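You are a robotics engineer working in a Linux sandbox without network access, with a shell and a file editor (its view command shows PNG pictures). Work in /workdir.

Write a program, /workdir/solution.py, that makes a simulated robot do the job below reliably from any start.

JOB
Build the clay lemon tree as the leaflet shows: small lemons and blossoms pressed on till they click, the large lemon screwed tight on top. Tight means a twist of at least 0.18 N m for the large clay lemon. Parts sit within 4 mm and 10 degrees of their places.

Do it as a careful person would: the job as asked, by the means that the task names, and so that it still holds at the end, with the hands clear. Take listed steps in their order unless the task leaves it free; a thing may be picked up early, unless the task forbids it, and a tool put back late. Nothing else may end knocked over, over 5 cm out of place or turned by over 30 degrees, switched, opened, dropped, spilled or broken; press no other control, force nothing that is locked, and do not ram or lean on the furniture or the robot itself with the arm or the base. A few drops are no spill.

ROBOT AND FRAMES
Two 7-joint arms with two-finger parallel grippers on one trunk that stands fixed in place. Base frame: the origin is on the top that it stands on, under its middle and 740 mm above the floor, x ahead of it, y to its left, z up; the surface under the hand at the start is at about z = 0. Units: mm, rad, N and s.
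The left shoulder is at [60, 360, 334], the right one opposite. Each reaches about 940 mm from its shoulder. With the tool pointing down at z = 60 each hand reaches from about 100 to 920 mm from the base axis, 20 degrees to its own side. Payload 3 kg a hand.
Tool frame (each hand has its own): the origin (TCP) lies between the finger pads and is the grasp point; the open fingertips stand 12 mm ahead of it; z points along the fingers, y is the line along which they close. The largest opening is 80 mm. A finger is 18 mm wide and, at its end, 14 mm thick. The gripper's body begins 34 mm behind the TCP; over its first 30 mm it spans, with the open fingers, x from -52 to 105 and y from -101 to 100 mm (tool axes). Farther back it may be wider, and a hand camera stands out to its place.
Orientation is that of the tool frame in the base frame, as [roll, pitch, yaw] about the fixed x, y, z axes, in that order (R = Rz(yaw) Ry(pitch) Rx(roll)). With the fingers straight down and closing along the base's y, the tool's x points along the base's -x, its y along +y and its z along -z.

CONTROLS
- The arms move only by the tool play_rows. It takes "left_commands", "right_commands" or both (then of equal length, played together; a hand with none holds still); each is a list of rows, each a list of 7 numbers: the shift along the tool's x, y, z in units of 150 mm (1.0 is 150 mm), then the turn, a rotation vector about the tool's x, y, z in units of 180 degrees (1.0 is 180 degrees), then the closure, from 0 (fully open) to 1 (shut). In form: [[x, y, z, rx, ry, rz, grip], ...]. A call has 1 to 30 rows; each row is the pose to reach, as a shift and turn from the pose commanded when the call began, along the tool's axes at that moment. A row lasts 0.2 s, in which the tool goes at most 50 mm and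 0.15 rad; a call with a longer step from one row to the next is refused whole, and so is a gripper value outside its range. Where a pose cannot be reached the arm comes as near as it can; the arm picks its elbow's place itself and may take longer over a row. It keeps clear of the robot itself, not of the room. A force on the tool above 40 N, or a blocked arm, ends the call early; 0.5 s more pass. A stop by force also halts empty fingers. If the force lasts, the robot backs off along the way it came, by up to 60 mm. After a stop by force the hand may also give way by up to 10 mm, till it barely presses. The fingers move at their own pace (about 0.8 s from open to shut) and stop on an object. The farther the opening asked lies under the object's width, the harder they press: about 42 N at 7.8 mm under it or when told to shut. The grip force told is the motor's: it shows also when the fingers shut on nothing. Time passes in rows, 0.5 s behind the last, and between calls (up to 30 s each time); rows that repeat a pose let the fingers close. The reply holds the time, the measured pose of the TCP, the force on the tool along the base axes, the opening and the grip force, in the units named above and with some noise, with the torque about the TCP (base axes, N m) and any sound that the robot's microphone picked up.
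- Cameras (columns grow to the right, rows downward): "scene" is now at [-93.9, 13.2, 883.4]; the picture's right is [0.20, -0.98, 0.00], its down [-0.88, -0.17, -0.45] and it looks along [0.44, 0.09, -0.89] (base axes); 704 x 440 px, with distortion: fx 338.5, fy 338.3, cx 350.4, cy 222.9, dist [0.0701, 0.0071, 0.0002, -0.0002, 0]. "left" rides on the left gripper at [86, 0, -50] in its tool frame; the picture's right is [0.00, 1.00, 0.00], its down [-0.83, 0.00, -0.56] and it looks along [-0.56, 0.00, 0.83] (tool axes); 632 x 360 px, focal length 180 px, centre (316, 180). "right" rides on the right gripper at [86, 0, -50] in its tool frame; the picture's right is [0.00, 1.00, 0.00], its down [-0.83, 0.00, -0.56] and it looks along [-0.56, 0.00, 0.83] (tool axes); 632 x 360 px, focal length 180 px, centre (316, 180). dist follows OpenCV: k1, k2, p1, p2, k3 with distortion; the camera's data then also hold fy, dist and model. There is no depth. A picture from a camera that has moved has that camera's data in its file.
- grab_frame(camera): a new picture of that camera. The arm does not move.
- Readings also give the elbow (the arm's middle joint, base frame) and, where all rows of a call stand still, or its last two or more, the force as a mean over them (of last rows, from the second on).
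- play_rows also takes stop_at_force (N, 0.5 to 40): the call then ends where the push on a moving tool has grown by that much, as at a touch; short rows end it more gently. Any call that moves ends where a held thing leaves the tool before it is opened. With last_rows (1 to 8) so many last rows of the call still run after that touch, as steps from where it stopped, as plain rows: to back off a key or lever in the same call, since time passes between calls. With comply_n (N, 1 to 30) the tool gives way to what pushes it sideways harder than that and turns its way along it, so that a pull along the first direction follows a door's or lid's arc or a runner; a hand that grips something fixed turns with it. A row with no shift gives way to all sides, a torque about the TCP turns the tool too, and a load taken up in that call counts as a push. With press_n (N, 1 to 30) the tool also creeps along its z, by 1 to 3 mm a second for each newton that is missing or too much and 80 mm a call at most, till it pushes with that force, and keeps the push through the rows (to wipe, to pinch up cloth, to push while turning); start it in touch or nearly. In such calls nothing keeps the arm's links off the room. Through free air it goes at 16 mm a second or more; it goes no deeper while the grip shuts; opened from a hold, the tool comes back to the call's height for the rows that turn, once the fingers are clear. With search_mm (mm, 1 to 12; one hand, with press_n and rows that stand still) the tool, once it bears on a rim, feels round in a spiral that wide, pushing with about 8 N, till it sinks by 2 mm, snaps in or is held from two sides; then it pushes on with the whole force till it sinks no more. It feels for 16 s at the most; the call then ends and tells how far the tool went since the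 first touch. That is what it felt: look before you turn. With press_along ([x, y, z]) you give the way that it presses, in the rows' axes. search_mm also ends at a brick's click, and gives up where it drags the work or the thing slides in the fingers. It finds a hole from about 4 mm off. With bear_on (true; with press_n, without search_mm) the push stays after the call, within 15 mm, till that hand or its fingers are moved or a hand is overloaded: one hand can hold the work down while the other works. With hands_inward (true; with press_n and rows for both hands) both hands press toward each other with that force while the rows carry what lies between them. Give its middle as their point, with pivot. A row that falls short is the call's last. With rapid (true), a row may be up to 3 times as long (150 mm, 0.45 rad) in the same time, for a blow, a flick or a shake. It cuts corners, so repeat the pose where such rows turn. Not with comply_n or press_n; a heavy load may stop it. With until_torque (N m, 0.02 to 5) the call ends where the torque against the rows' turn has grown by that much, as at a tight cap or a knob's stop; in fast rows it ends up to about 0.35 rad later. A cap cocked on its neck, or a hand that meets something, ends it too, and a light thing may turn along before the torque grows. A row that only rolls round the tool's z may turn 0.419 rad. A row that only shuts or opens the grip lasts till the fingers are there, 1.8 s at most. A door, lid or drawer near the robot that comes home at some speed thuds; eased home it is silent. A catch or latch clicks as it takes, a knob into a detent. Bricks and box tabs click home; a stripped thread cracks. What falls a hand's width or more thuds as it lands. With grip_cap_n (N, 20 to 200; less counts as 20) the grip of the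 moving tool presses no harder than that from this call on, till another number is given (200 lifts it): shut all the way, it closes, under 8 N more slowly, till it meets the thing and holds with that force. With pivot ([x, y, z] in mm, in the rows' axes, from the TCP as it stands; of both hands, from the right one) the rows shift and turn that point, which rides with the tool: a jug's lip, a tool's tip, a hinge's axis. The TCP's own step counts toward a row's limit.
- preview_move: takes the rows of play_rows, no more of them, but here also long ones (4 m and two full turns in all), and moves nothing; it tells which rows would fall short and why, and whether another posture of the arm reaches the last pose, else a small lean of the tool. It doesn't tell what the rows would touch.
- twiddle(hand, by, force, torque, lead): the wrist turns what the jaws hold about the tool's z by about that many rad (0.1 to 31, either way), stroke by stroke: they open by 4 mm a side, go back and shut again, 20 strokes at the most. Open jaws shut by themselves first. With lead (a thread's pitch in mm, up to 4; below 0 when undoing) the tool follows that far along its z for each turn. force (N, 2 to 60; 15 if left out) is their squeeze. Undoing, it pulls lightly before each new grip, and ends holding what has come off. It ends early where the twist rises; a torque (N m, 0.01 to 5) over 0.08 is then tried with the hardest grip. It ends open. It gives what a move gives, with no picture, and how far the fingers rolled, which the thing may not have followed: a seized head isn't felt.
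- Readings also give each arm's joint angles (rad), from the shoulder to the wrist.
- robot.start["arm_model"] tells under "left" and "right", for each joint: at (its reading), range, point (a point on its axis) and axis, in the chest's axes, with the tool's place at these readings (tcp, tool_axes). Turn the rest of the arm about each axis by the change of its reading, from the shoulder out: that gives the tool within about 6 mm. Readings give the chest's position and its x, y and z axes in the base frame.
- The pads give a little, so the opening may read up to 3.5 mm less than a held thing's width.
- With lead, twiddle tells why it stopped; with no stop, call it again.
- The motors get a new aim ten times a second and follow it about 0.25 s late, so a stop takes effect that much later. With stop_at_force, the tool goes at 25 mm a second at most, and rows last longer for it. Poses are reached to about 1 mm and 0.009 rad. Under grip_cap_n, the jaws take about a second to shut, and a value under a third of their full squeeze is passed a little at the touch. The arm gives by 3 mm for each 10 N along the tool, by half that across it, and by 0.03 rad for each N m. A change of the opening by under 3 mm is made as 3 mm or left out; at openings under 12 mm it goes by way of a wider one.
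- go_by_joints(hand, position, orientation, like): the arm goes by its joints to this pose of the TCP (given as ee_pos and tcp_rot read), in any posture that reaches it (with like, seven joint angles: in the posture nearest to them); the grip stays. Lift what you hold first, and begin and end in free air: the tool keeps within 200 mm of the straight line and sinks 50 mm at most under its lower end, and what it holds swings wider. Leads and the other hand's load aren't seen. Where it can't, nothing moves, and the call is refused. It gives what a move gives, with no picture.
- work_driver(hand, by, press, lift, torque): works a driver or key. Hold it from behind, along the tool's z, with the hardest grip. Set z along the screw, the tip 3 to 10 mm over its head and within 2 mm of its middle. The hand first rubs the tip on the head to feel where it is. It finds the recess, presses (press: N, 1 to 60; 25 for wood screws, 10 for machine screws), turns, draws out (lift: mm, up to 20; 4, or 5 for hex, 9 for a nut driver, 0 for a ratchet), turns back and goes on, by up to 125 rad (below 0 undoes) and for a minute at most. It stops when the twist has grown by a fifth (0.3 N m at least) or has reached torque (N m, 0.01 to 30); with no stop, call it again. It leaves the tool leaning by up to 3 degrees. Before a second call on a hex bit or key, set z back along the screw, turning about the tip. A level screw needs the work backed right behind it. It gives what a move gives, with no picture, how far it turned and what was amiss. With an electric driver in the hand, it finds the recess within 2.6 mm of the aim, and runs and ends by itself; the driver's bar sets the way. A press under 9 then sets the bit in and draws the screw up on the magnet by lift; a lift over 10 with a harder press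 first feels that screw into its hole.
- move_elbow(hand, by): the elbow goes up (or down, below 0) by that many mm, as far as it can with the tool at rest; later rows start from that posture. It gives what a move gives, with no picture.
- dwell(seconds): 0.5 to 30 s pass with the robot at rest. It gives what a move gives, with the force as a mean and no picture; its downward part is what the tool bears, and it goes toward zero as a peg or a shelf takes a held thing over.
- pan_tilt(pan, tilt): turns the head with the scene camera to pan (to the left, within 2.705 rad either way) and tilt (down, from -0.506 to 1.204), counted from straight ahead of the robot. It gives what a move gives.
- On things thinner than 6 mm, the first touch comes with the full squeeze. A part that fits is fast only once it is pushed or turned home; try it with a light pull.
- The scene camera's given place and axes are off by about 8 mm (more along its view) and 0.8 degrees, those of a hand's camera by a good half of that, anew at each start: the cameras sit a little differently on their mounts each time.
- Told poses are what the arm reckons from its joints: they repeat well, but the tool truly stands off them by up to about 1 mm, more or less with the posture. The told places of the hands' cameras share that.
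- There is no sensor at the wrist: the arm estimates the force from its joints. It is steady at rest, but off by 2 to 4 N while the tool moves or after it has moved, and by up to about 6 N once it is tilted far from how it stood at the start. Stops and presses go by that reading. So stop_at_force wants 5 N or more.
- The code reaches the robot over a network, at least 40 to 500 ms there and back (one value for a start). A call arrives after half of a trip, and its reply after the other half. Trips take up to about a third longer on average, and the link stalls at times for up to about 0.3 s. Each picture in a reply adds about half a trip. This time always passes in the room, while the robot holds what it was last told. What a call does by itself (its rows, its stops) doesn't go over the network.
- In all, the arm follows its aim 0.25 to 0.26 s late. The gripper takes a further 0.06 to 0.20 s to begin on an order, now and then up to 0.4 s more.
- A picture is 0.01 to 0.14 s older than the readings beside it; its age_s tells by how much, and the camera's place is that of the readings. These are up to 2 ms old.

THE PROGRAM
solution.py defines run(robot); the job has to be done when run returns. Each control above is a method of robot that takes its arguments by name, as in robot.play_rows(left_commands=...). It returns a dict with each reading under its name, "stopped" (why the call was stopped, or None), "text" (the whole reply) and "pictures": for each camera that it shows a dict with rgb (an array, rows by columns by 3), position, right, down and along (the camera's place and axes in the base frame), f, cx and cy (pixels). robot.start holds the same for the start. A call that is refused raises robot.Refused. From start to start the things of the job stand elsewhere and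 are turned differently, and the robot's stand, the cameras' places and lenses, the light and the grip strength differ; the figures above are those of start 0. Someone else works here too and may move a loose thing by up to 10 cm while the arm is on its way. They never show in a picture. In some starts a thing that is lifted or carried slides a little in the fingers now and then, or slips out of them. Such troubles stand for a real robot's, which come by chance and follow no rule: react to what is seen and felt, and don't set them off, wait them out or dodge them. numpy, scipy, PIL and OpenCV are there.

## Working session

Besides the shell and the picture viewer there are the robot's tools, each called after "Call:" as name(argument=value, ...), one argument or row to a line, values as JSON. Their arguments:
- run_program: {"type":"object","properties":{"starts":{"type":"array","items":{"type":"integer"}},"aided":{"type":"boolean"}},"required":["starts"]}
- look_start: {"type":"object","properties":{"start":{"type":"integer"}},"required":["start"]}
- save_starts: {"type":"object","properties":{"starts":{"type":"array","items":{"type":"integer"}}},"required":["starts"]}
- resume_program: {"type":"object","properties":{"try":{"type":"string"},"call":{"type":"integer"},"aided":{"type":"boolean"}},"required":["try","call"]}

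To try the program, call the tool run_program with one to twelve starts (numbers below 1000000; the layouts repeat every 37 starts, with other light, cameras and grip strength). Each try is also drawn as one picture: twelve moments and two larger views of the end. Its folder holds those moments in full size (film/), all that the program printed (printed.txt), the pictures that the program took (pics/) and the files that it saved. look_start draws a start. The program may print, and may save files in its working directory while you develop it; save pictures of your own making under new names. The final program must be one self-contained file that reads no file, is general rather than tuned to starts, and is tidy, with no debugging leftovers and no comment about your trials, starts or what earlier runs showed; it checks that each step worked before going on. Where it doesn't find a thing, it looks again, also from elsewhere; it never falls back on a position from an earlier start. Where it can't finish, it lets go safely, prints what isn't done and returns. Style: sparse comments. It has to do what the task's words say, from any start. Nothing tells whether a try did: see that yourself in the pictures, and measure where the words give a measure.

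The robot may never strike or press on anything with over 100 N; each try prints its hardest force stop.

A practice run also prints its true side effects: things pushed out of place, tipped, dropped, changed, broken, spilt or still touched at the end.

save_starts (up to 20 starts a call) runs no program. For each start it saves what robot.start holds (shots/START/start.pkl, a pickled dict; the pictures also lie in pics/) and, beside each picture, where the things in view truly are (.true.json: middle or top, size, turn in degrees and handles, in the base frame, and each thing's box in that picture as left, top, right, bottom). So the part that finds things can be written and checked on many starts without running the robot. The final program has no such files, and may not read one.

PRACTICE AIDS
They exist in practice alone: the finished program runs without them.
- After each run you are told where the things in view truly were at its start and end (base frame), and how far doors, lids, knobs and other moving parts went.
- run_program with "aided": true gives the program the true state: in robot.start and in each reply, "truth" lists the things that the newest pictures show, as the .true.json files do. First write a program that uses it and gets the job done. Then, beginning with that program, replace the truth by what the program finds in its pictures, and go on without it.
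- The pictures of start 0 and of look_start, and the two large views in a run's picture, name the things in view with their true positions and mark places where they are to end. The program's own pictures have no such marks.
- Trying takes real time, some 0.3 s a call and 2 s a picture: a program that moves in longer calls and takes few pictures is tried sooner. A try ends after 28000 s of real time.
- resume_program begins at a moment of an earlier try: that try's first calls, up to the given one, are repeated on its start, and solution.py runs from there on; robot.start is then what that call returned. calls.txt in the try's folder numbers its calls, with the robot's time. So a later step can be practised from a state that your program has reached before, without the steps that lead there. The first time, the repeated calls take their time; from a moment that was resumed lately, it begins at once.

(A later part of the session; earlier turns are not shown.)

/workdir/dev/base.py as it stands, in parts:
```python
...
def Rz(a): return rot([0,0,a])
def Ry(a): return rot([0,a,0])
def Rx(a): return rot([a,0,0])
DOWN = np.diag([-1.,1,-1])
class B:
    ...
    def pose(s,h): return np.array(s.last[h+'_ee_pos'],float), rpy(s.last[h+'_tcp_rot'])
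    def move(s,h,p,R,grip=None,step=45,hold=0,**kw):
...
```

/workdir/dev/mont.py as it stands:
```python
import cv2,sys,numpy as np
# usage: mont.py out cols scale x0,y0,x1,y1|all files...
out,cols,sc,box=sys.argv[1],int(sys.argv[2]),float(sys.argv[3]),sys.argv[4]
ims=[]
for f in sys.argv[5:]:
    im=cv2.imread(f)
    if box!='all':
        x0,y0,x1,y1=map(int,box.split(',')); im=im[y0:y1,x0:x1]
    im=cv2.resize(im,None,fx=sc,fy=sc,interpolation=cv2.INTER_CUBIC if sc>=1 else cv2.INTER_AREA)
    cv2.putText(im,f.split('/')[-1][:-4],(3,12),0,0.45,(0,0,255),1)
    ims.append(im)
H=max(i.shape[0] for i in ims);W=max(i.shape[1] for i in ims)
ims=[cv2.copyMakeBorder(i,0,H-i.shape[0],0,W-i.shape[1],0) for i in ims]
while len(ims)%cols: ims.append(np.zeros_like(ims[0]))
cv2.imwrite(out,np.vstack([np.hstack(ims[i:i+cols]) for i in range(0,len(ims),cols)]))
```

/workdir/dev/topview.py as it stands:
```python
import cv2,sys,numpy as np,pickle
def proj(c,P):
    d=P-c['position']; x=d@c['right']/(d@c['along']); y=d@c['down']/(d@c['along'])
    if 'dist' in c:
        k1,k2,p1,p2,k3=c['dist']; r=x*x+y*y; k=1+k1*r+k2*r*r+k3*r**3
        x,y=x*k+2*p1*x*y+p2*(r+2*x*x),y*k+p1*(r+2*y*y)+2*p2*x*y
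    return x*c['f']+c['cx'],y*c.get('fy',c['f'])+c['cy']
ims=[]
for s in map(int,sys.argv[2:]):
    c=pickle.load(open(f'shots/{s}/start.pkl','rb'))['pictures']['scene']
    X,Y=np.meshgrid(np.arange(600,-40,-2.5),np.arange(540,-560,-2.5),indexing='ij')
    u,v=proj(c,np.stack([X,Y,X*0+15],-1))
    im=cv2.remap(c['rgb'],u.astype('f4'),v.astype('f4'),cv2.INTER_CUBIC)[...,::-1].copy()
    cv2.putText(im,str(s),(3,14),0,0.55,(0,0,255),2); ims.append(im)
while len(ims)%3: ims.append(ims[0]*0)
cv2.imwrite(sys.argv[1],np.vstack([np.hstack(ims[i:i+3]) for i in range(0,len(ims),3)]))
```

View /workdir/pics/m1.png

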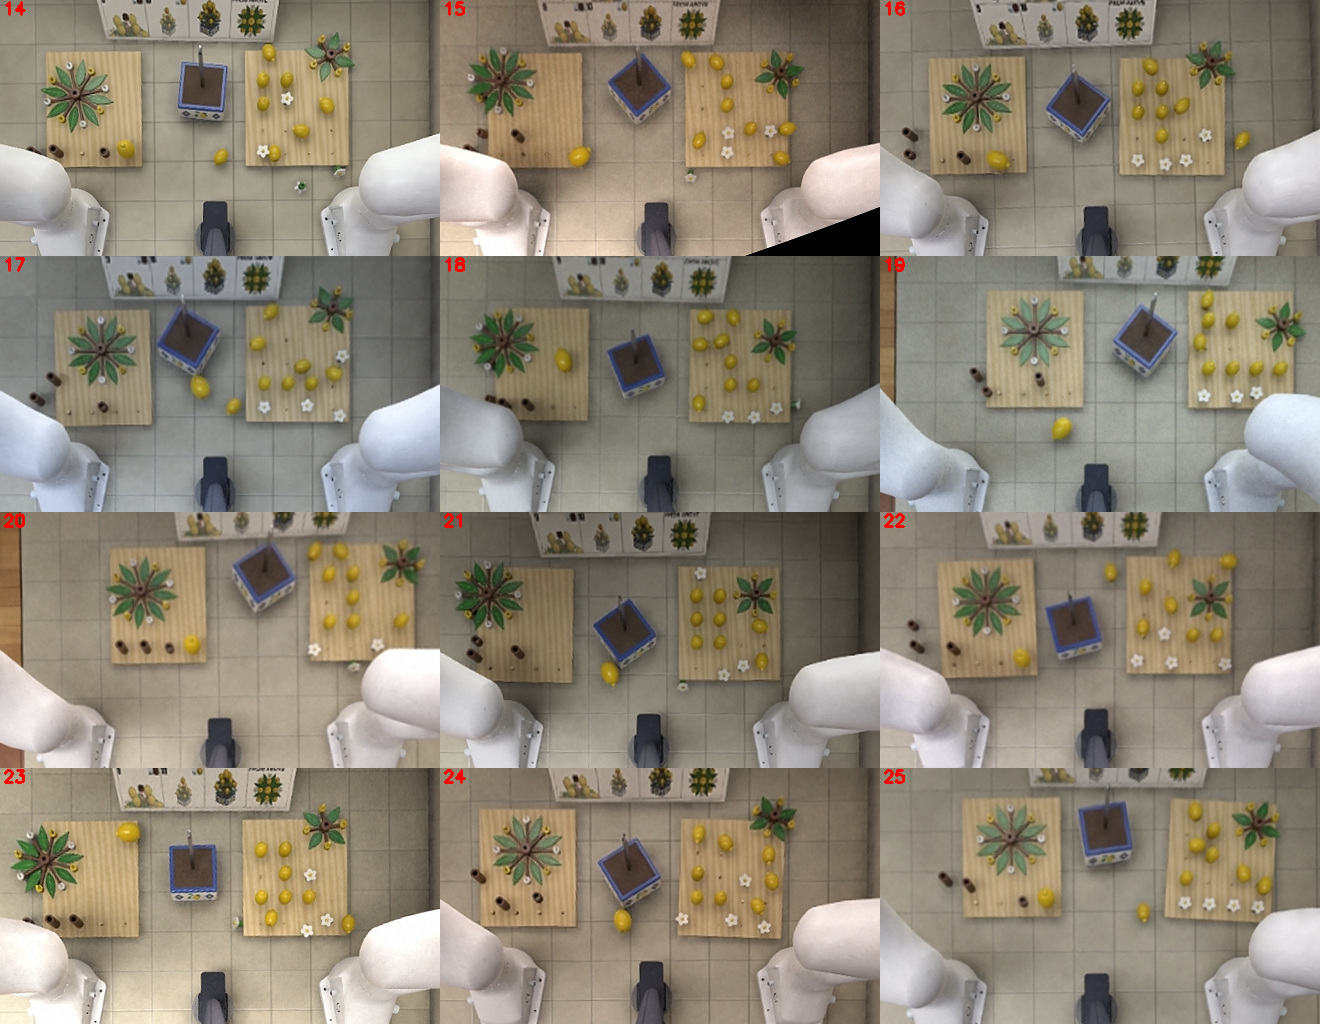

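View /workdir/pics/m2.png

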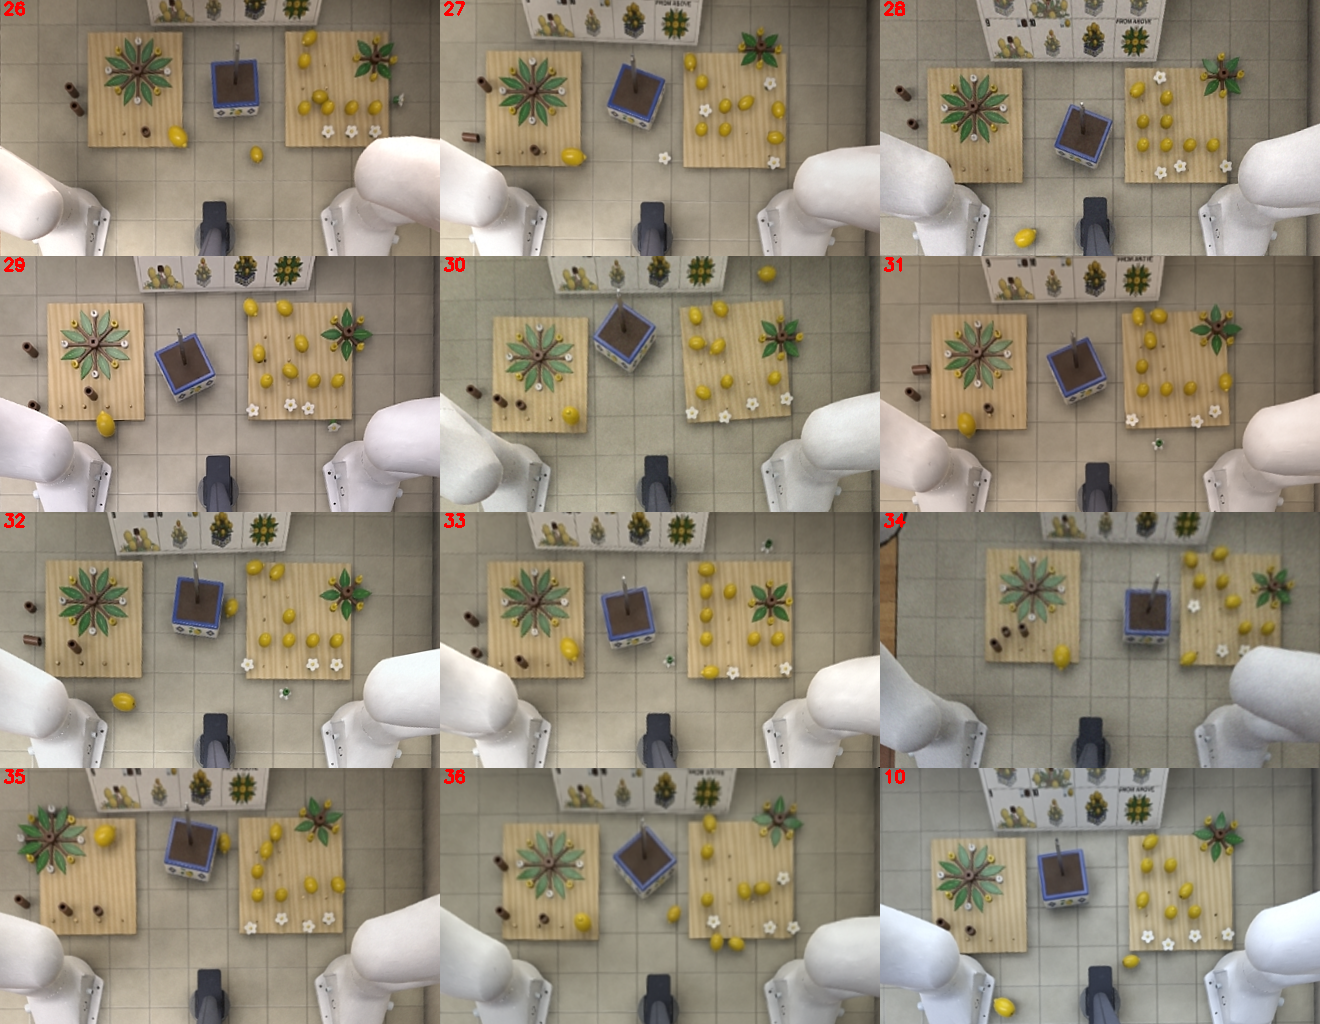

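```bash
cd /workdir; python3 - <<'E'
import pickle
for n in ('blemon','rodtop','bloss'):
    g=pickle.load(open(f'runs/005_start0/c_{n}.pkl','rb'))
    print(n,g.keys())
    for t in g['truth']: print('  ',t['name'],t['centre'],t['size'],t['yaw'],t['tilt'])
    print({k:v for k,v in list(g['pictures'].values())[0].items() if k!='rgb'})
import collections
print(collections.Counter([(h,tuple(sorted(p)),p['f'],p['cx'],p['rgb'].shape) for s in range(37) for h,p in pickle.load(open(f'shots/{s}/start.pkl','rb'))['pictures'].items() if h!='scene']))
E
python3 dev/mont.py pics/m1.png 5 0.85 166,40,466,260 $(for s in 2 3 4 5 6 7 8 9 10 11 12 13 14 15 16 17 18 21 22 23; do echo shots/$s/pics/000_left.png; done)
```

```text
blemon dict_keys(['stopped', 'text', 'taken', 'truth', 'pictures'])
   majolica pot [284.0, 52.0, 100.0] [110.0, 110.0, 200.0] -4.0 0
   long trunk piece [240.0, 380.0, 27.0] [22.0, 22.0, 36.0] -177.0 0
   long trunk piece [242.0, 459.0, 18.0] [22.0, 22.0, 36.0] 31.0 0
   short trunk piece [216.0, 274.0, 18.0] [22.0, 22.0, 18.0] -90.0 0
   large leafy branch [368.0, 303.0, 19.0] [174.0, 174.0, 20.0] -90.0 0
   small leafy branch [476.0, -289.0, 19.0] [109.0, 109.0, 20.0] 84.0 9
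   small clay lemon [354.0, -109.0, 25.0] [32.0, 32.0, 44.0] -120.0 84
   small clay lemon [363.0, -268.0, 25.0] [32.0, 32.0, 44.0] -103.0 84
   small clay lemon [270.0, -236.0, 31.0] [32.0, 32.0, 44.0] -90.0 0
   small clay lemon [265.0, -311.0, 25.0] [32.0, 32.0, 44.0] -11.0 84
   white clay blossom [437.0, -50.0, 10.0] [29.0, 29.0, 21.0] -34.0 69
   white clay blossom [220.0, -129.0, 20.0] [29.0, 29.0, 21.0] 83.0 0
   white clay blossom [212.0, -236.0, 20.0] [29.0, 29.0, 21.0] -90.0 0
   white clay blossom [212.0, -294.0, 20.0] [29.0, 29.0, 21.0] -90.0 0
   small clay lemon [194.0, -51.0, 15.0] [32.0, 32.0, 44.0] 115.0 98
   small clay lemon [343.0, -212.0, 25.0] [32.0, 32.0, 44.0] -145.0 84
{'position': array([209.2, 179.9, 164.8]), 'right': array([ 0.002,  1.   , -0.001]), 'down': array([ 1.    , -0.002 ,  0.0071]), 'along': array([ 0.0071, -0.001 , -1.    ]), 'f': 179.9, 'cx': 316.0, 'cy': 180.0, 'age_s': 0.037}
rodtop dict_keys(['stopped', 'text', 'taken', 'truth', 'pictures'])
   majolica pot [284.0, 52.0, 100.0] [110.0, 110.0, 200.0] -4.0 0
   long trunk piece [240.0, 380.0, 27.0] [22.0, 22.0, 36.0] -177.0 0
   long trunk piece [242.0, 459.0, 18.0] [22.0, 22.0, 36.0] 31.0 0
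   short trunk piece [216.0, 274.0, 18.0] [22.0, 22.0, 18.0] -90.0 0
   large leafy branch [368.0, 303.0, 19.0] [174.0, 174.0, 20.0] -90.0 0
   small leafy branch [476.0, -289.0, 19.0] [109.0, 109.0, 20.0] 84.0 9
   small clay lemon [354.0, -109.0, 25.0] [32.0, 32.0, 44.0] -120.0 84
   small clay lemon [363.0, -268.0, 25.0] [32.0, 32.0, 44.0] -103.0 84
   small clay lemon [270.0, -236.0, 31.0] [32.0, 32.0, 44.0] -90.0 0
   small clay lemon [265.0, -311.0, 25.0] [32.0, 32.0, 44.0] -11.0 84
   white clay blossom [437.0, -50.0, 10.0] [29.0, 29.0, 21.0] -34.0 69
   white clay blossom [220.0, -129.0, 20.0] [29.0, 29.0, 21.0] 83.0 0
   white clay blossom [212.0, -236.0, 20.0] [29.0, 29.0, 21.0] -90.0 0
   white clay blossom [212.0, -294.0, 20.0] [29.0, 29.0, 21.0] -90.0 0
   small clay lemon [194.0, -51.0, 15.0] [32.0, 32.0, 44.0] 115.0 98
   small clay lemon [343.0, -212.0, 25.0] [32.0, 32.0, 44.0] -145.0 84
{'position': array([283.5,  51.5, 325.4]), 'right': array([4.5e-03, 1.0e+00, 1.0e-04]), 'down': array([ 1.    , -0.0045,  0.0066]), 'along': array([ 6.6e-03,  1.0e-04, -1.0e+00]), 'f': 179.9, 'cx': 316.0, 'cy': 180.0, 'age_s': 0.027}
bloss dict_keys(['stopped', 'text', 'taken', 'truth', 'pictures'])
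   majolica pot [284.0, 52.0, 100.0] [110.0, 110.0, 200.0] -4.0 0
   long trunk piece [240.0, 380.0, 27.0] [22.0, 22.0, 36.0] -177.0 0
   long trunk piece [242.0, 459.0, 18.0] [22.0, 22.0, 36.0] 31.0 0
   short trunk piece [216.0, 274.0, 18.0] [22.0, 22.0, 18.0] -90.0 0
   large leafy branch [368.0, 303.0, 19.0] [174.0, 174.0, 20.0] -90.0 0
   small leafy branch [476.0, -289.0, 19.0] [109.0, 109.0, 20.0] 84.0 9
   small clay lemon [354.0, -109.0, 25.0] [32.0, 32.0, 44.0] -120.0 84
   small clay lemon [363.0, -268.0, 25.0] [32.0, 32.0, 44.0] -103.0 84
   small clay lemon [270.0, -236.0, 31.0] [32.0, 32.0, 44.0] -90.0 0
   small clay lemon [265.0, -311.0, 25.0] [32.0, 32.0, 44.0] -11.0 84
   white clay blossom [437.0, -50.0, 10.0] [29.0, 29.0, 21.0] -34.0 69
   white clay blossom [220.0, -129.0, 20.0] [29.0, 29.0, 21.0] 83.0 0
   white clay blossom [212.0, -236.0, 20.0] [29.0, 29.0, 21.0] -90.0 0
   white clay blossom [212.0, -294.0, 20.0] [29.0, 29.0, 21.0] -90.0 0
   small clay lemon [194.0, -51.0, 15.0] [32.0, 32.0, 44.0] 115.0 98
   small clay lemon [343.0, -212.0, 25.0] [32.0, 32.0, 44.0] -145.0 84
{'position': array([ 229.2, -231.4,  160.2]), 'right': array([0.0015, 1.    , 0.0015]), 'down': array([ 1.    , -0.0015,  0.0023]), 'along': array([ 0.0023,  0.0015, -1.    ]), 'f': 179.9, 'cx': 316.0, 'cy': 180.0, 'age_s': 0.024}
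Counter({('right', ('age_s', 'along', 'cx', 'cy', 'down', 'f', 'position', 'rgb', 'right'), 179.9, 316.0, (360, 632, 3)): 37, ('left', ('age_s', 'along', 'cx', 'cy', 'down', 'f', 'position', 'rgb', 'right'), 179.9, 316.0, (360, 632, 3)): 37})
```

View /workdir/pics/m1.png

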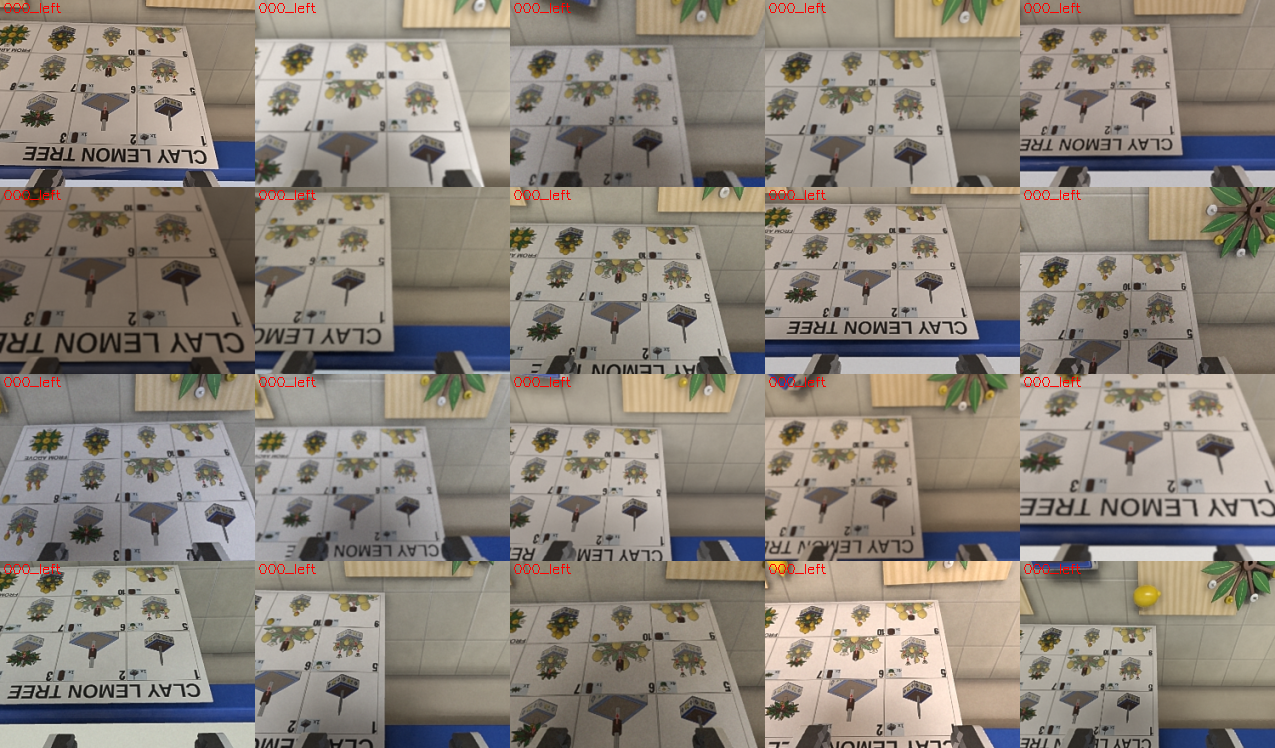

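```bash
cd /workdir; cat dev/base.py > solution.py; cat >> solution.py <<'E'
import pickle
CAM=np.array([86,0,-50.])
def run(robot):
    b=B(robot)
    def snap(h,name):
        g=robot.grab_frame(camera=h)
        cv2.imwrite(f'c_{name}.png',g['pictures'][h]['rgb'][::-1,::-1,::-1] if h!='scene' else g['pictures'][h]['rgb'][...,::-1])
        g['state']={k:v for k,v in b.last.items() if k not in('pictures','truth')}
        pickle.dump(g,open(f'c_{name}.pkl','wb'))
    def look(h,tgt,dist,pitch,yaw,name):
        R=Rz(np.radians(yaw))@Ry(np.radians(pitch))@DOWN
        c=np.array(tgt)-R@np.array([-0.5624,0,0.8269])*dist
        p=c-R@CAM
        r=b.move(h,p,R,hold=2)
        print(name,p.round(),r[h+'_ee_pos'],r['stopped'],r[h+'_joint angles'])
        snap(h,name)
    b.move('left',[400,250,350],DOWN)
    b.move('right',[380,-100,330],DOWN)
    look('left',[380,-100,380],330,-56,-90,'h0')
    for i,y in enumerate((90,180)):
        r=b.move('right',[380,-100,330],Rz(np.radians(y))@DOWN,hold=2,grip=0.6); print(r['right_ee_pos'],r['stopped'],r['right_finger_gap']); snap('left',f'h{i+1}')
    b.move('right',[380,-100,330],Rz(np.radians(90))@DOWN)
    b.move('right',[380,-100,330],DOWN)
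    b.move('right',[380,-100,330],Rx(np.radians(90))@DOWN,hold=2); snap('left','h3')
    b.move('right',[380,-300,330],DOWN)
    look('left',[500,-100,300],330,-56,-70,'r0')
    b.move('left',[400,250,350],DOWN)
    look('right',[500,100,300],330,-56,70,'r1')
    look('right',[700,-400,250],400,-30,-20,'r2')
    look('right',[700,-400,150],400,-40,-30,'r3')
    look('right',[700,-400,350],400,-56,-10,'r4')
    robot.pan_tilt(pan=0,tilt=0.7); snap('scene','s0')
E
```

```text
(no output)
```

Call:
run_program(
  starts=[0],
)

```text
start 0: the program ran to its end; ended at 45 s after 26 calls; force stops 0; side effects: none; picture: runs/006_start0/film.png
truly, at the start (base frame, mm): majolica pot middle [284.0, 52.0, 100.0], turned -4.0 degrees; long trunk piece middle [240.0, 380.0, 27.0], turned -177.0 degrees; long trunk piece middle [242.0, 459.0, 18.0], turned 31.0 degrees; short trunk piece middle [216.0, 274.0, 18.0], turned -90.0 degrees; large leafy branch middle [368.0, 303.0, 19.0], turned -90.0 degrees; small leafy branch middle [476.0, -289.0, 19.0], turned 84.0 degrees; small clay lemon middle [354.0, -109.0, 25.0], turned -120.0 degrees; small clay lemon middle [363.0, -268.0, 25.0], turned -103.0 degrees; small clay lemon middle [270.0, -236.0, 31.0], turned -90.0 degrees; small clay lemon middle [265.0, -311.0, 25.0], turned -11.0 degrees; white clay blossom middle [437.0, -50.0, 10.0], turned -34.0 degrees; white clay blossom middle [220.0, -129.0, 20.0], turned 83.0 degrees; white clay blossom middle [212.0, -236.0, 20.0], turned -90.0 degrees; white clay blossom middle [212.0, -294.0, 20.0], turned -90.0 degrees; small clay lemon middle [194.0, -51.0, 15.0], turned 115.0 degrees; small clay lemon middle [343.0, -212.0, 25.0], turned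 -145.0 degrees
truly, at the end (base frame, mm): majolica pot middle [284.0, 52.0, 100.0], turned -4.0 degrees; long trunk piece middle [240.0, 380.0, 27.0], turned -177.0 degrees; long trunk piece middle [242.0, 459.0, 18.0], turned 31.0 degrees; short trunk piece middle [216.0, 274.0, 18.0], turned -90.0 degrees; large leafy branch middle [368.0, 303.0, 19.0], turned -90.0 degrees; small leafy branch middle [476.0, -289.0, 19.0], turned 84.0 degrees; small clay lemon middle [354.0, -109.0, 25.0], turned -120.0 degrees; small clay lemon middle [363.0, -268.0, 25.0], turned -103.0 degrees; small clay lemon middle [270.0, -236.0, 31.0], turned -90.0 degrees; small clay lemon middle [265.0, -311.0, 25.0], turned -11.0 degrees; white clay blossom middle [437.0, -50.0, 10.0], turned -34.0 degrees; white clay blossom middle [220.0, -129.0, 20.0], turned 83.0 degrees; white clay blossom middle [212.0, -236.0, 20.0], turned -90.0 degrees; white clay blossom middle [212.0, -294.0, 20.0], turned -90.0 degrees; small clay lemon middle [194.0, -51.0, 15.0], turned 115.0 degrees; small clay lemon middle [343.0, -212.0, 25.0], turned -145.0 degrees
h0 [380. 140. 422.] [379.9, 140.4, 421.9] None [1.241, -1.098, -0.834, 2.777, 0.127, 0.667, -1.114]
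[380.1, -100.1, 329.9] None 31.9
[380.1, -100.1, 329.2] None 31.9
r0 [418. 126. 342.] [417.9, 125.8, 341.7] None [1.335, -0.888, -0.927, 2.93, 0.202, 0.084, -1.061]
r1 [ 418. -126.  342.] [417.7, -126.0, 342.6] None [0.63, -0.588, -0.14, 2.798, 1.368, 0.534, -1.85]
r2 [ 455. -311.  424.] [455.0, -310.2, 423.5] None [-0.548, -0.974, 0.656, 2.665, 0.478, 0.848, 0.122]
r3 [ 452. -257.  276.] [451.1, -256.5, 276.2] None [-0.585, -0.929, 1.216, 2.88, 0.67, 0.382, 0.532]
r4 [ 394. -346.  392.] [408.4, -323.4, 362.6] None [-0.627, -1.637, 1.124, 3.033, 1.435, 0.822, -0.368]
```

```bash
cd /workdir/runs/006_start0; python3 ../../dev/mont.py ../../pics/m1.png 2 2.5 186,40,446,260 c_h0.png c_h1.png c_h2.png c_h3.png;  python3 ../../dev/mont.py ../../pics/m2.png 2 1 all c_r0.png c_r1.png c_r2.png c_r3.png c_r4.png c_s0.png
```

```text
(no output)
```

View /workdir/pics/m1.png

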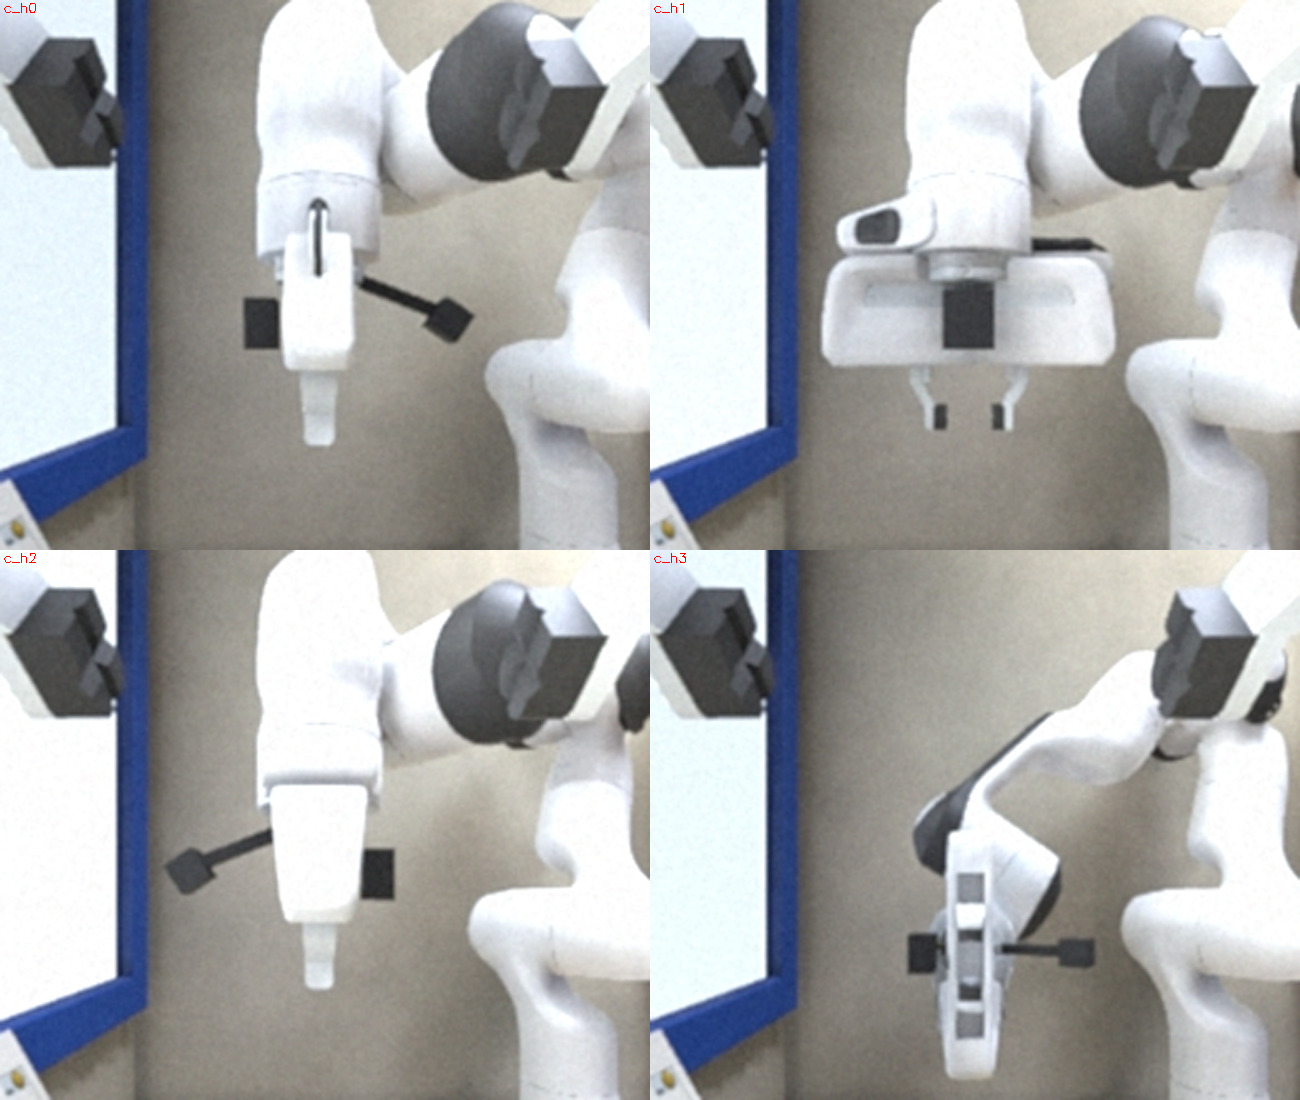

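View /workdir/pics/m2.png

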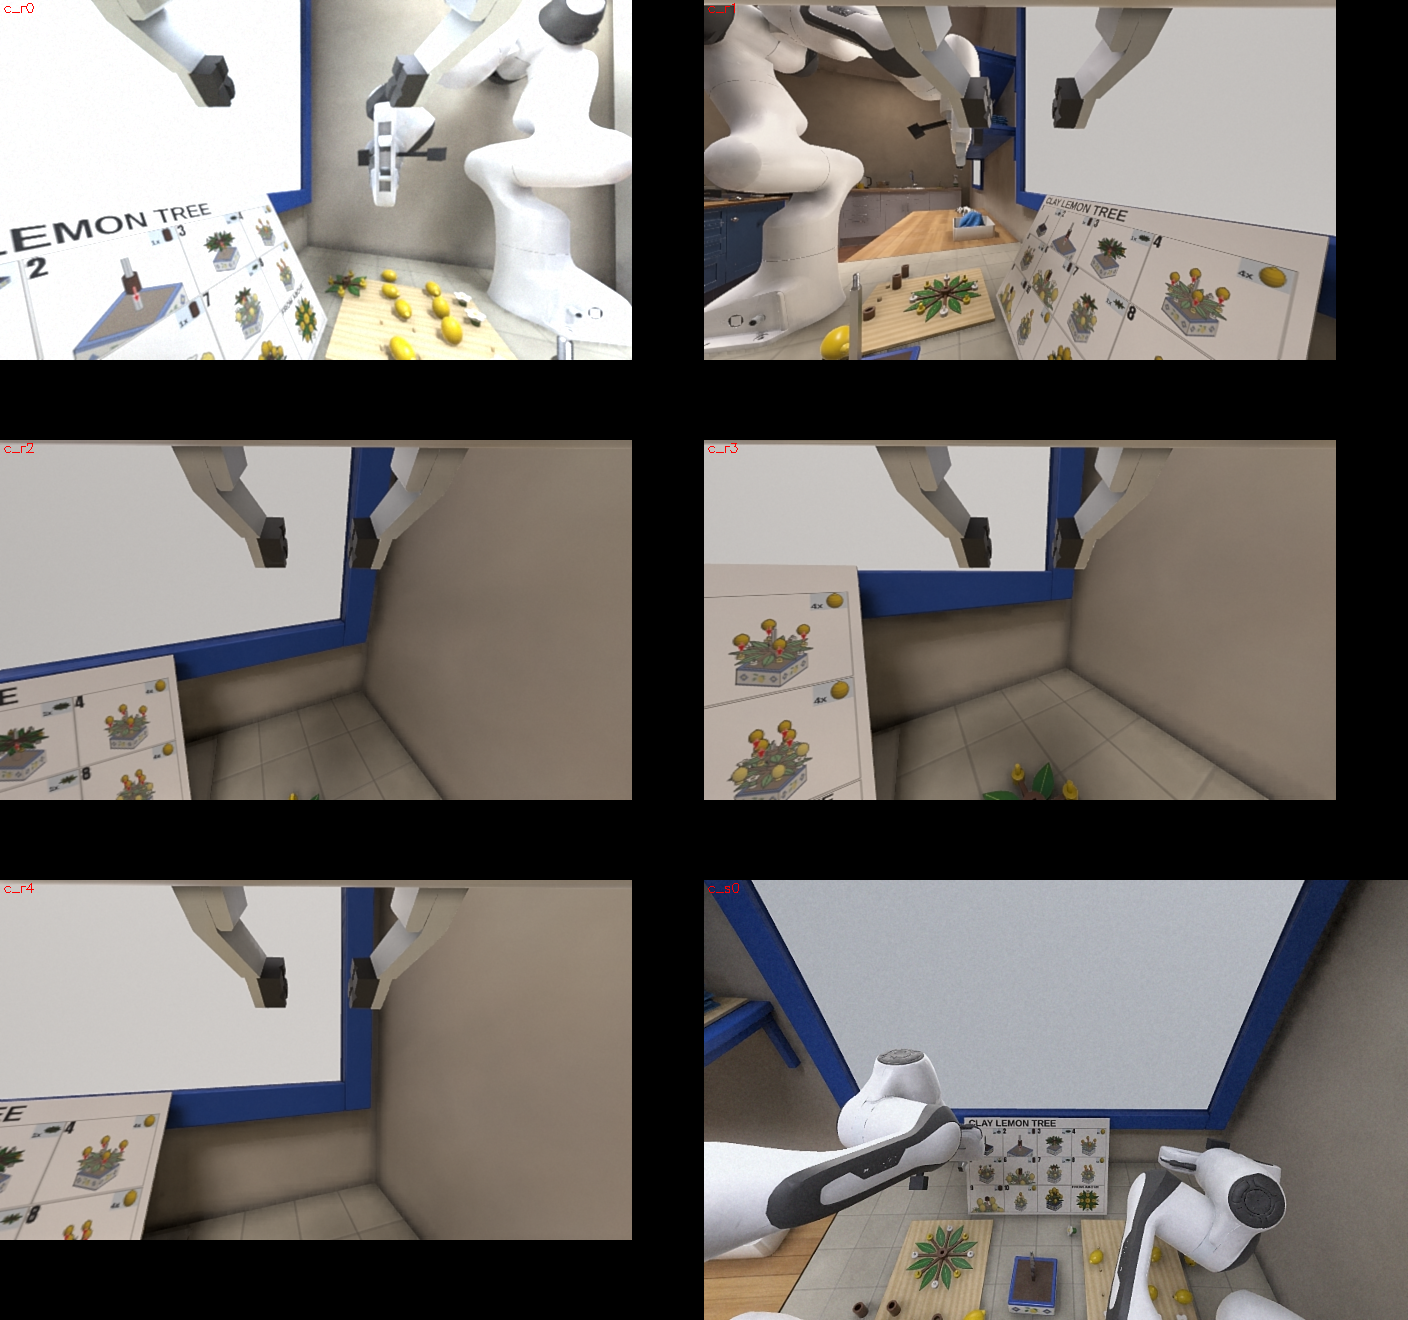

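```bash
cd /workdir
mkdir -p src; cat > src/a_geom.py <<'E'
"""Builds the clay lemon tree with two arms, guided by the hand cameras."""
import itertools
from dataclasses import dataclass, field

import cv2
import numpy as np
from scipy import ndimage
from scipy.optimize import least_squares
from scipy.spatial.transform import Rotation

X, Y, Z = np.eye(3)
DOWN = np.diag([-1.0, 1.0, -1.0])
deg = np.radians


class Trouble(Exception):
    """A step did not work; it may be tried again."""


# ---------------------------------------------------------------- geometry

def unit(v):
    v = np.asarray(v, float)
    return v / np.maximum(np.linalg.norm(v, axis=-1, keepdims=True), 1e-12)


def norm(v):
    return np.linalg.norm(v, axis=-1)


def turn(v):
    return Rotation.from_rotvec(v).as_matrix()


def turn_of(R):
    return Rotation.from_matrix(R).as_rotvec()


def angle(a, b):
    return np.arccos(np.clip(unit(a) @ unit(b), -1, 1))


def heading(a):
    return np.array([np.cos(a), np.sin(a), 0.0])


def swing(a, b):
    """The shortest turn that takes direction a to b."""
    n = np.cross(a, b)
    if norm(n) < 1e-9:
        n = np.cross(a, X if abs(a[0]) < 0.9 else Y)
    return turn(unit(n) * angle(a, b))


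def tool_axes(yaw, lean=0.0):
    """Fingers down, the camera towards yaw + pi; a positive lean tips the wrist towards yaw."""
    return turn(Z * yaw) @ turn(Y * lean) @ DOWN


class Pose:
    def __init__(self, p=(0, 0, 0), R=None):
        self.p = np.array(p, float)
        self.R = np.eye(3) if R is None else np.array(R, float)

    def __matmul__(self, other):
        if isinstance(other, Pose):
            return Pose(self.p + self.R @ other.p, self.R @ other.R)
        return np.asarray(other, float) @ self.R.T + self.p

    def inv(self):
        return Pose(-self.R.T @ self.p, self.R.T)

    def moved(self, shift):
        return Pose(self.p + shift, self.R)

    def turned(self, rotvec, about=None):
        about = self.p if about is None else about
        R = turn(rotvec)
        return Pose(about + R @ (self.p - about), R @ self.R)

    @property
    def axis(self):
        return self.R[:, 2]

    @property
    def yaw(self):
        return np.arctan2(self.R[1, 0], self.R[0, 0])


class View:
    """A picture with the pose of its camera (x right, y down, z along)."""

    def __init__(self, picture, correction=None):
        self.rgb = np.ascontiguousarray(picture['rgb'][..., :3])
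        self.f, self.centre = picture['f'], np.array([picture['cx'], picture['cy']], float) - 0.5
        if 'dist' in picture:
            K = np.array([[self.f, 0, self.centre[0]], [0, picture.get('fy', self.f), self.centre[1]], [0, 0, 1]])
            square = K.copy()
            square[1, 1] = self.f
            self.rgb = cv2.undistort(self.rgb, K, np.array(picture['dist'], float), None, square)
        axes = np.column_stack([picture[k] for k in ('right', 'down', 'along')])
        self.told = Pose(picture['position'], Rotation.from_matrix(axes).as_matrix())
        self.pose = self.told @ (correction or Pose())
        self.tool = self.gap = None

    def depth(self, points):
        return (np.asarray(points) - self.pose.p) @ self.pose.axis

    def project(self, points):
        c = (np.asarray(points) - self.pose.p) @ self.pose.R
        return c[..., :2] / np.maximum(c[..., 2:], 1e-3) * self.f + self.centre

    def ray(self, pixels):
        xy = (np.asarray(pixels, float) - self.centre) / self.f
        return unit(np.concatenate([xy, np.ones_like(xy[..., :1])], -1) @ self.pose.R.T)

    def at_height(self, pixels, z):
        ray = self.ray(pixels)
        return self.pose.p + ray * ((z - self.pose.p[2]) / np.minimum(ray[..., 2:], -1e-3))

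    def inside(self, pixels, margin=0):
        size = np.array(self.rgb.shape[1::-1])
        return np.all((pixels >= margin) & (pixels <= size - 1 - margin), -1)

E
cat > src/b_kin.py <<'E'

# ---------------------------------------------------------------- kinematics

class Chain:
    """Forward and inverse kinematics of one arm, for many postures at once."""

    def __init__(self, model, chest):
        self.at = np.array(model['at'])
        self.low, self.high = np.array(model['range']).T
        self.points = chest @ np.array(model['point'])
        self.axes = unit(np.array(model['axis']) @ chest.R.T)
        self.tool = chest @ Pose(model['tcp'], Rotation.from_matrix(np.array(model['tool_axes']).T).as_matrix())
        self.skew = np.array([np.cross(np.eye(3), a) for a in self.axes])

    def forward(self, q):
        """Tool places and axes, and the joints' points and axes."""
        change = np.atleast_2d(q) - self.at
        R, p = np.tile(np.eye(3), (len(change), 1, 1)), np.zeros((len(change), 3))
        points, axes = [], []
        for i, K in enumerate(self.skew):
            points.append(R @ self.points[i] + p)
            axes.append(R @ self.axes[i])
            a = change[:, i, None, None]
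            R = R @ (np.eye(3) + np.sin(a) * K + (1 - np.cos(a)) * (K @ K))
            p = points[-1] - R @ self.points[i]
        return R @ self.tool.p + p, R @ self.tool.R, np.stack(points, 1), np.stack(axes, 1)

    def inverse(self, p, R, seed, steps=40):
        """Postures near the seeds that keep off the joint limits, and which of them reach their pose."""
        q = np.array(seed, float)
        low, high = self.low + 0.06, self.high - 0.06
        for step in range(steps + 1):
            at, axes_now, points, axes = self.forward(q)
            error = np.hstack([(p - at) / 300, turn_of(R @ axes_now.transpose(0, 2, 1))])
            if step == steps:
                break
            J = np.concatenate([np.cross(axes, at[:, None] - points) / 300, axes], 2)
            inverse = J @ np.linalg.inv(J.transpose(0, 2, 1) @ J + 1e-3 * np.eye(6))
            relief = 0.4 * (np.maximum(low + 0.3 - q, 0) - np.maximum(q - high + 0.3, 0)) * (step < steps - 6)
            change = relief + np.einsum('nij,nj->ni', inverse, error - np.einsum('nij,ni->nj', J, relief))
            change *= np.minimum(1, 0.4 / np.maximum(np.abs(change).max(1, keepdims=True), 1e-9))
            q = np.clip(q + change, low, high)
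        return q, norm(error) < 3e-3

    def slack(self, q):
        return np.minimum(q - self.low, self.high - q).min(-1)

E
cat > dev/t_kin.py <<'E'
import pickle,time
exec(open('src/a_geom.py').read()+open('src/b_kin.py').read())
st=pickle.load(open('shots/0/start.pkl','rb'))
chest=Pose(st['chest position'],np.array(st['chest axes']).T)
for h in ('left','right'):
    ch=Chain(st['arm_model'][h],chest)
    for n in ('h0','r0','r1','r3','r4'):
        s=pickle.load(open(f'runs/006_start0/c_{n}.pkl','rb'))['state']
        p,R,pts,ax=ch.forward(s[h+'_joint angles'])
        print(h,n,(p[0]-s[h+'_ee_pos']).round(1),np.degrees(turn_of(R[0].T@Rotation.from_euler('xyz',s[h+'_tcp_rot']).as_matrix())).round(2),(pts[0,3]-s[h+'_elbow']).round())
h='right';ch=Chain(st['arm_model'][h],chest)
seeds=np.array([[a,0,0,2.2,0,1.0,b] for a in (0,0.8) for b in (-2.8,-0.8,1.2)])
for lean in (0,45,-45,60,-60):
    ys=np.arange(0,360,20)
    R=np.array([tool_axes(deg(y),deg(lean)) for y in ys for s in seeds]); t=time.time()
    q,ok=ch.inverse(np.array([350,50,130.]),R,np.tile(seeds,(len(ys),1)))
    sl=np.where(ok,ch.slack(q),0).reshape(len(ys),-1).max(1)
    print(lean,sl.round(1),round(time.time()-t,2))
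E
python3 dev/t_kin.py
```

```text
left h0 [0.1 0.2 0.3] [-0.07  0.02 -0.05] [ 0. -0.  0.]
left r0 [0.2 0.2 0.3] [-0.01 -0.04  0.02] [ 0.  1. -0.]
left r1 [0.6 0.1 0.5] [-0.08  0.09  0.03] [1. 0. 0.]
left r3 [-0.2  0.6 -0.6] [-0.01 -0.12  0.09] [ 1. -0.  0.]
left r4 [-0.4  0.1 -0.6] [ 0.05 -0.11 -0.  ] [ 1. -0.  0.]
right h0 [-0.1  0.4  0.4] [-0.05  0.04  0.06] [-0. -0.  0.]
right r0 [0.3 0.1 0.3] [-0.04  0.04  0.06] [ 0.  0. -0.]
right r1 [-0.3 -0.  -0. ] [ 0.07 -0.02 -0.03] [ 0. -1.  0.]
right r3 [-0.  -0.2  0.5] [-0.01 -0.06 -0.08] [-0. -0.  0.]
right r4 [ 0.3 -0.1  0.4] [ 0.01  0.01 -0.09] [0. 1. 0.]
0 [0.6 0.6 0.6 0.6 0.6 0.6 0.7 0.6 0.6 0.6 0.6 0.6 0.6 0.3 0.2 0.2 0.4 0.6] 0.02
45 [1.1 1.2 1.1 1.1 1.1 1.2 1.  0.9 0.7 0.6 0.6 0.5 0.2 0.6 0.6 0.6 0.8 0.9] 0.02
-45 [0.5 0.3 0.3 0.1 0.6 0.6 0.6 0.8 0.9 1.1 1.  0.8 0.6 0.4 0.3 0.2 0.3 0.4] 0.02
60 [1.1 1.  0.9 0.9 1.  1.  1.1 1.  0.7 0.6 0.5 0.2 0.  0.5 0.6 0.7 0.8 1. ] 0.02
-60 [0.3 0.1 0.1 0.  0.5 0.6 0.7 0.8 1.  1.1 0.9 0.8 0.7 0.5 0.3 0.3 0.3 0.4] 0.02
```

```bash
cd /workdir; cat > dev/x_arm.py <<'E'
import pickle,time
class Arm:
    def __init__(s, rig, name):
        s.rig,s.name=rig,name; st=rig.robot.start
        s.side=1 if name=='left' else -1
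        s.chain=Chain(st['arm_model'][name],Pose(st['chest position'],np.array(st['chest axes']).T))
        s.closure=0.0; s.correction=Pose()
        s.mount=s.pose.inv()@View(st['pictures'][name]).told if name in st.get('pictures',{}) else None
    def read(s,k): return s.rig.state[f'{s.name}_{k}']
    @property
    def pose(s): return Pose(s.read('ee_pos'),Rotation.from_euler('xyz',s.read('tcp_rot')).as_matrix())
    @property
    def q(s): return np.array(s.read('joint angles'))
    @property
    def gap(s): return s.read('finger_gap')
    @property
    def force(s): return np.array(s.read('ft_force'))
    def rows(s,t,step=45,hold=0):
        a=s.pose; d=a.R.T@(t.p-a.p); w=turn_of(a.R.T@t.R)
        n=int(max(1,np.ceil(norm(d)/step),np.ceil(norm(w)/0.14)))
        rows=[[*map(float,d*k/n/150),*map(float,w*k/n/np.pi),float(s.closure)] for k in range(1,n+1)]
        return rows+rows[-1:]*hold
    def play(s,rows,**kw): return s.rig.call('play_rows',**{s.name+'_commands':rows},**kw)
    def line(s,t,step=45,hold=0,**kw):
        while True:
            rows=s.rows(t,step,hold); r=s.play(rows[:30],**kw)
            if r['stopped'] or len(rows)<=30: return r
    def grip(s,gap,**kw):
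        s.closure=1-gap/80
        return s.play([[0,0,0,0,0,0,s.closure]],**kw)
    def ik(s,t):
        seeds=np.array([s.q]+[[a,0,0,2.2,0,1.0,b] for a in (0,0.8) for b in (-2.8,-0.8,1.2)])
        q,ok=s.chain.inverse(t.p,t.R,seeds)
        cost=np.where(ok,norm(q-s.q)*0.3-np.minimum(s.chain.slack(q),0.4)*5,1e9)
        return q[cost.argmin()] if ok.any() else None
    def go(s,t):
        q=s.ik(t)
        return s.rig.call('go_by_joints',hand=s.name,position=t.p.tolist(),orientation=Rotation.from_matrix(t.R).as_euler('xyz').tolist(),like=q.tolist())
    def look(s,name=None):
        g=s.rig.robot.grab_frame(camera=s.name); pic=g['pictures'][s.name]
        v=View(pic,s.correction); v.tool=s.pose; v.gap=s.gap
        s.rig.truth=g.get('truth')
        if name:
            pickle.dump({'pic':pic,'state':{k:x for k,x in s.rig.state.items() if k not in('pictures','truth')},'truth':g.get('truth'),'hand':s.name},open(f'c_{name}.pkl','wb'))
            cv2.imwrite(f'c_{name}.png',pic['rgb'][::-1,::-1,::-1])
        return v
    def aim(s,tgt,dist,yaw,lean):
        R=tool_axes(deg(yaw),deg(lean)); c=np.array(tgt,float)-R@np.array([-0.5624,0,0.8269])*dist
        return Pose(c-R@np.array([86,0,-50.]),R)
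class Rig:
    def __init__(s,robot):
        s.robot=robot; s.state=dict(robot.start); s.left,s.right=Arm(s,'left'),Arm(s,'right')
    def call(s,name,**kw):
        r=getattr(s.robot,name)(**kw); s.state.update(r); return r
def brief(r,h,tag=''):
    extra=[l for l in r['text'].split('\n') if not l.startswith(('left','right','chest','head','t:'))]
    print(tag,'t',r['t'],r[h+'_ee_pos'],'F',r[h+'_ft_force'],'T',r[h+'_wrist_torque'],'gap',r[h+'_finger_gap'],r[h+'_grasp_force'],'|',*extra)
E
cat > dev/e1.py <<'E'
def run(robot):
    g=Rig(robot); L,R=g.left,g.right
    L.go(Pose([350,400,380],DOWN))
    for a in (R,L):
        sd=a.side
        for i,(tgt,dist,yaw,lean) in enumerate([((300,sd*230,0),370,0,34),((300,sd*150,0),380,-sd*80,15),((300,sd*150,0),400,-sd*170,10),((350,sd*100,0),420,sd*60,0),((400,sd*150,0),420,0,-10),((200,sd*200,0),370,-sd*30,50)]):
            t=a.aim(tgt,dist,yaw,lean); t0=time.time(); r=a.go(t); brief(r,a.name,str(t.p.round())); print('  err',(a.pose.p-t.p).round(2),np.degrees(turn_of(a.pose.R.T@t.R)).round(2),a.q,round(time.time()-t0,2))
            t0=time.time();a.look(f'cal_{a.name}{i}');print(round(time.time()-t0,2))
        a.go(Pose([350,sd*400,380],DOWN))
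E
cat src/a_geom.py src/b_kin.py dev/x_arm.py dev/e1.py > solution.py
```

```text
(no output)
```

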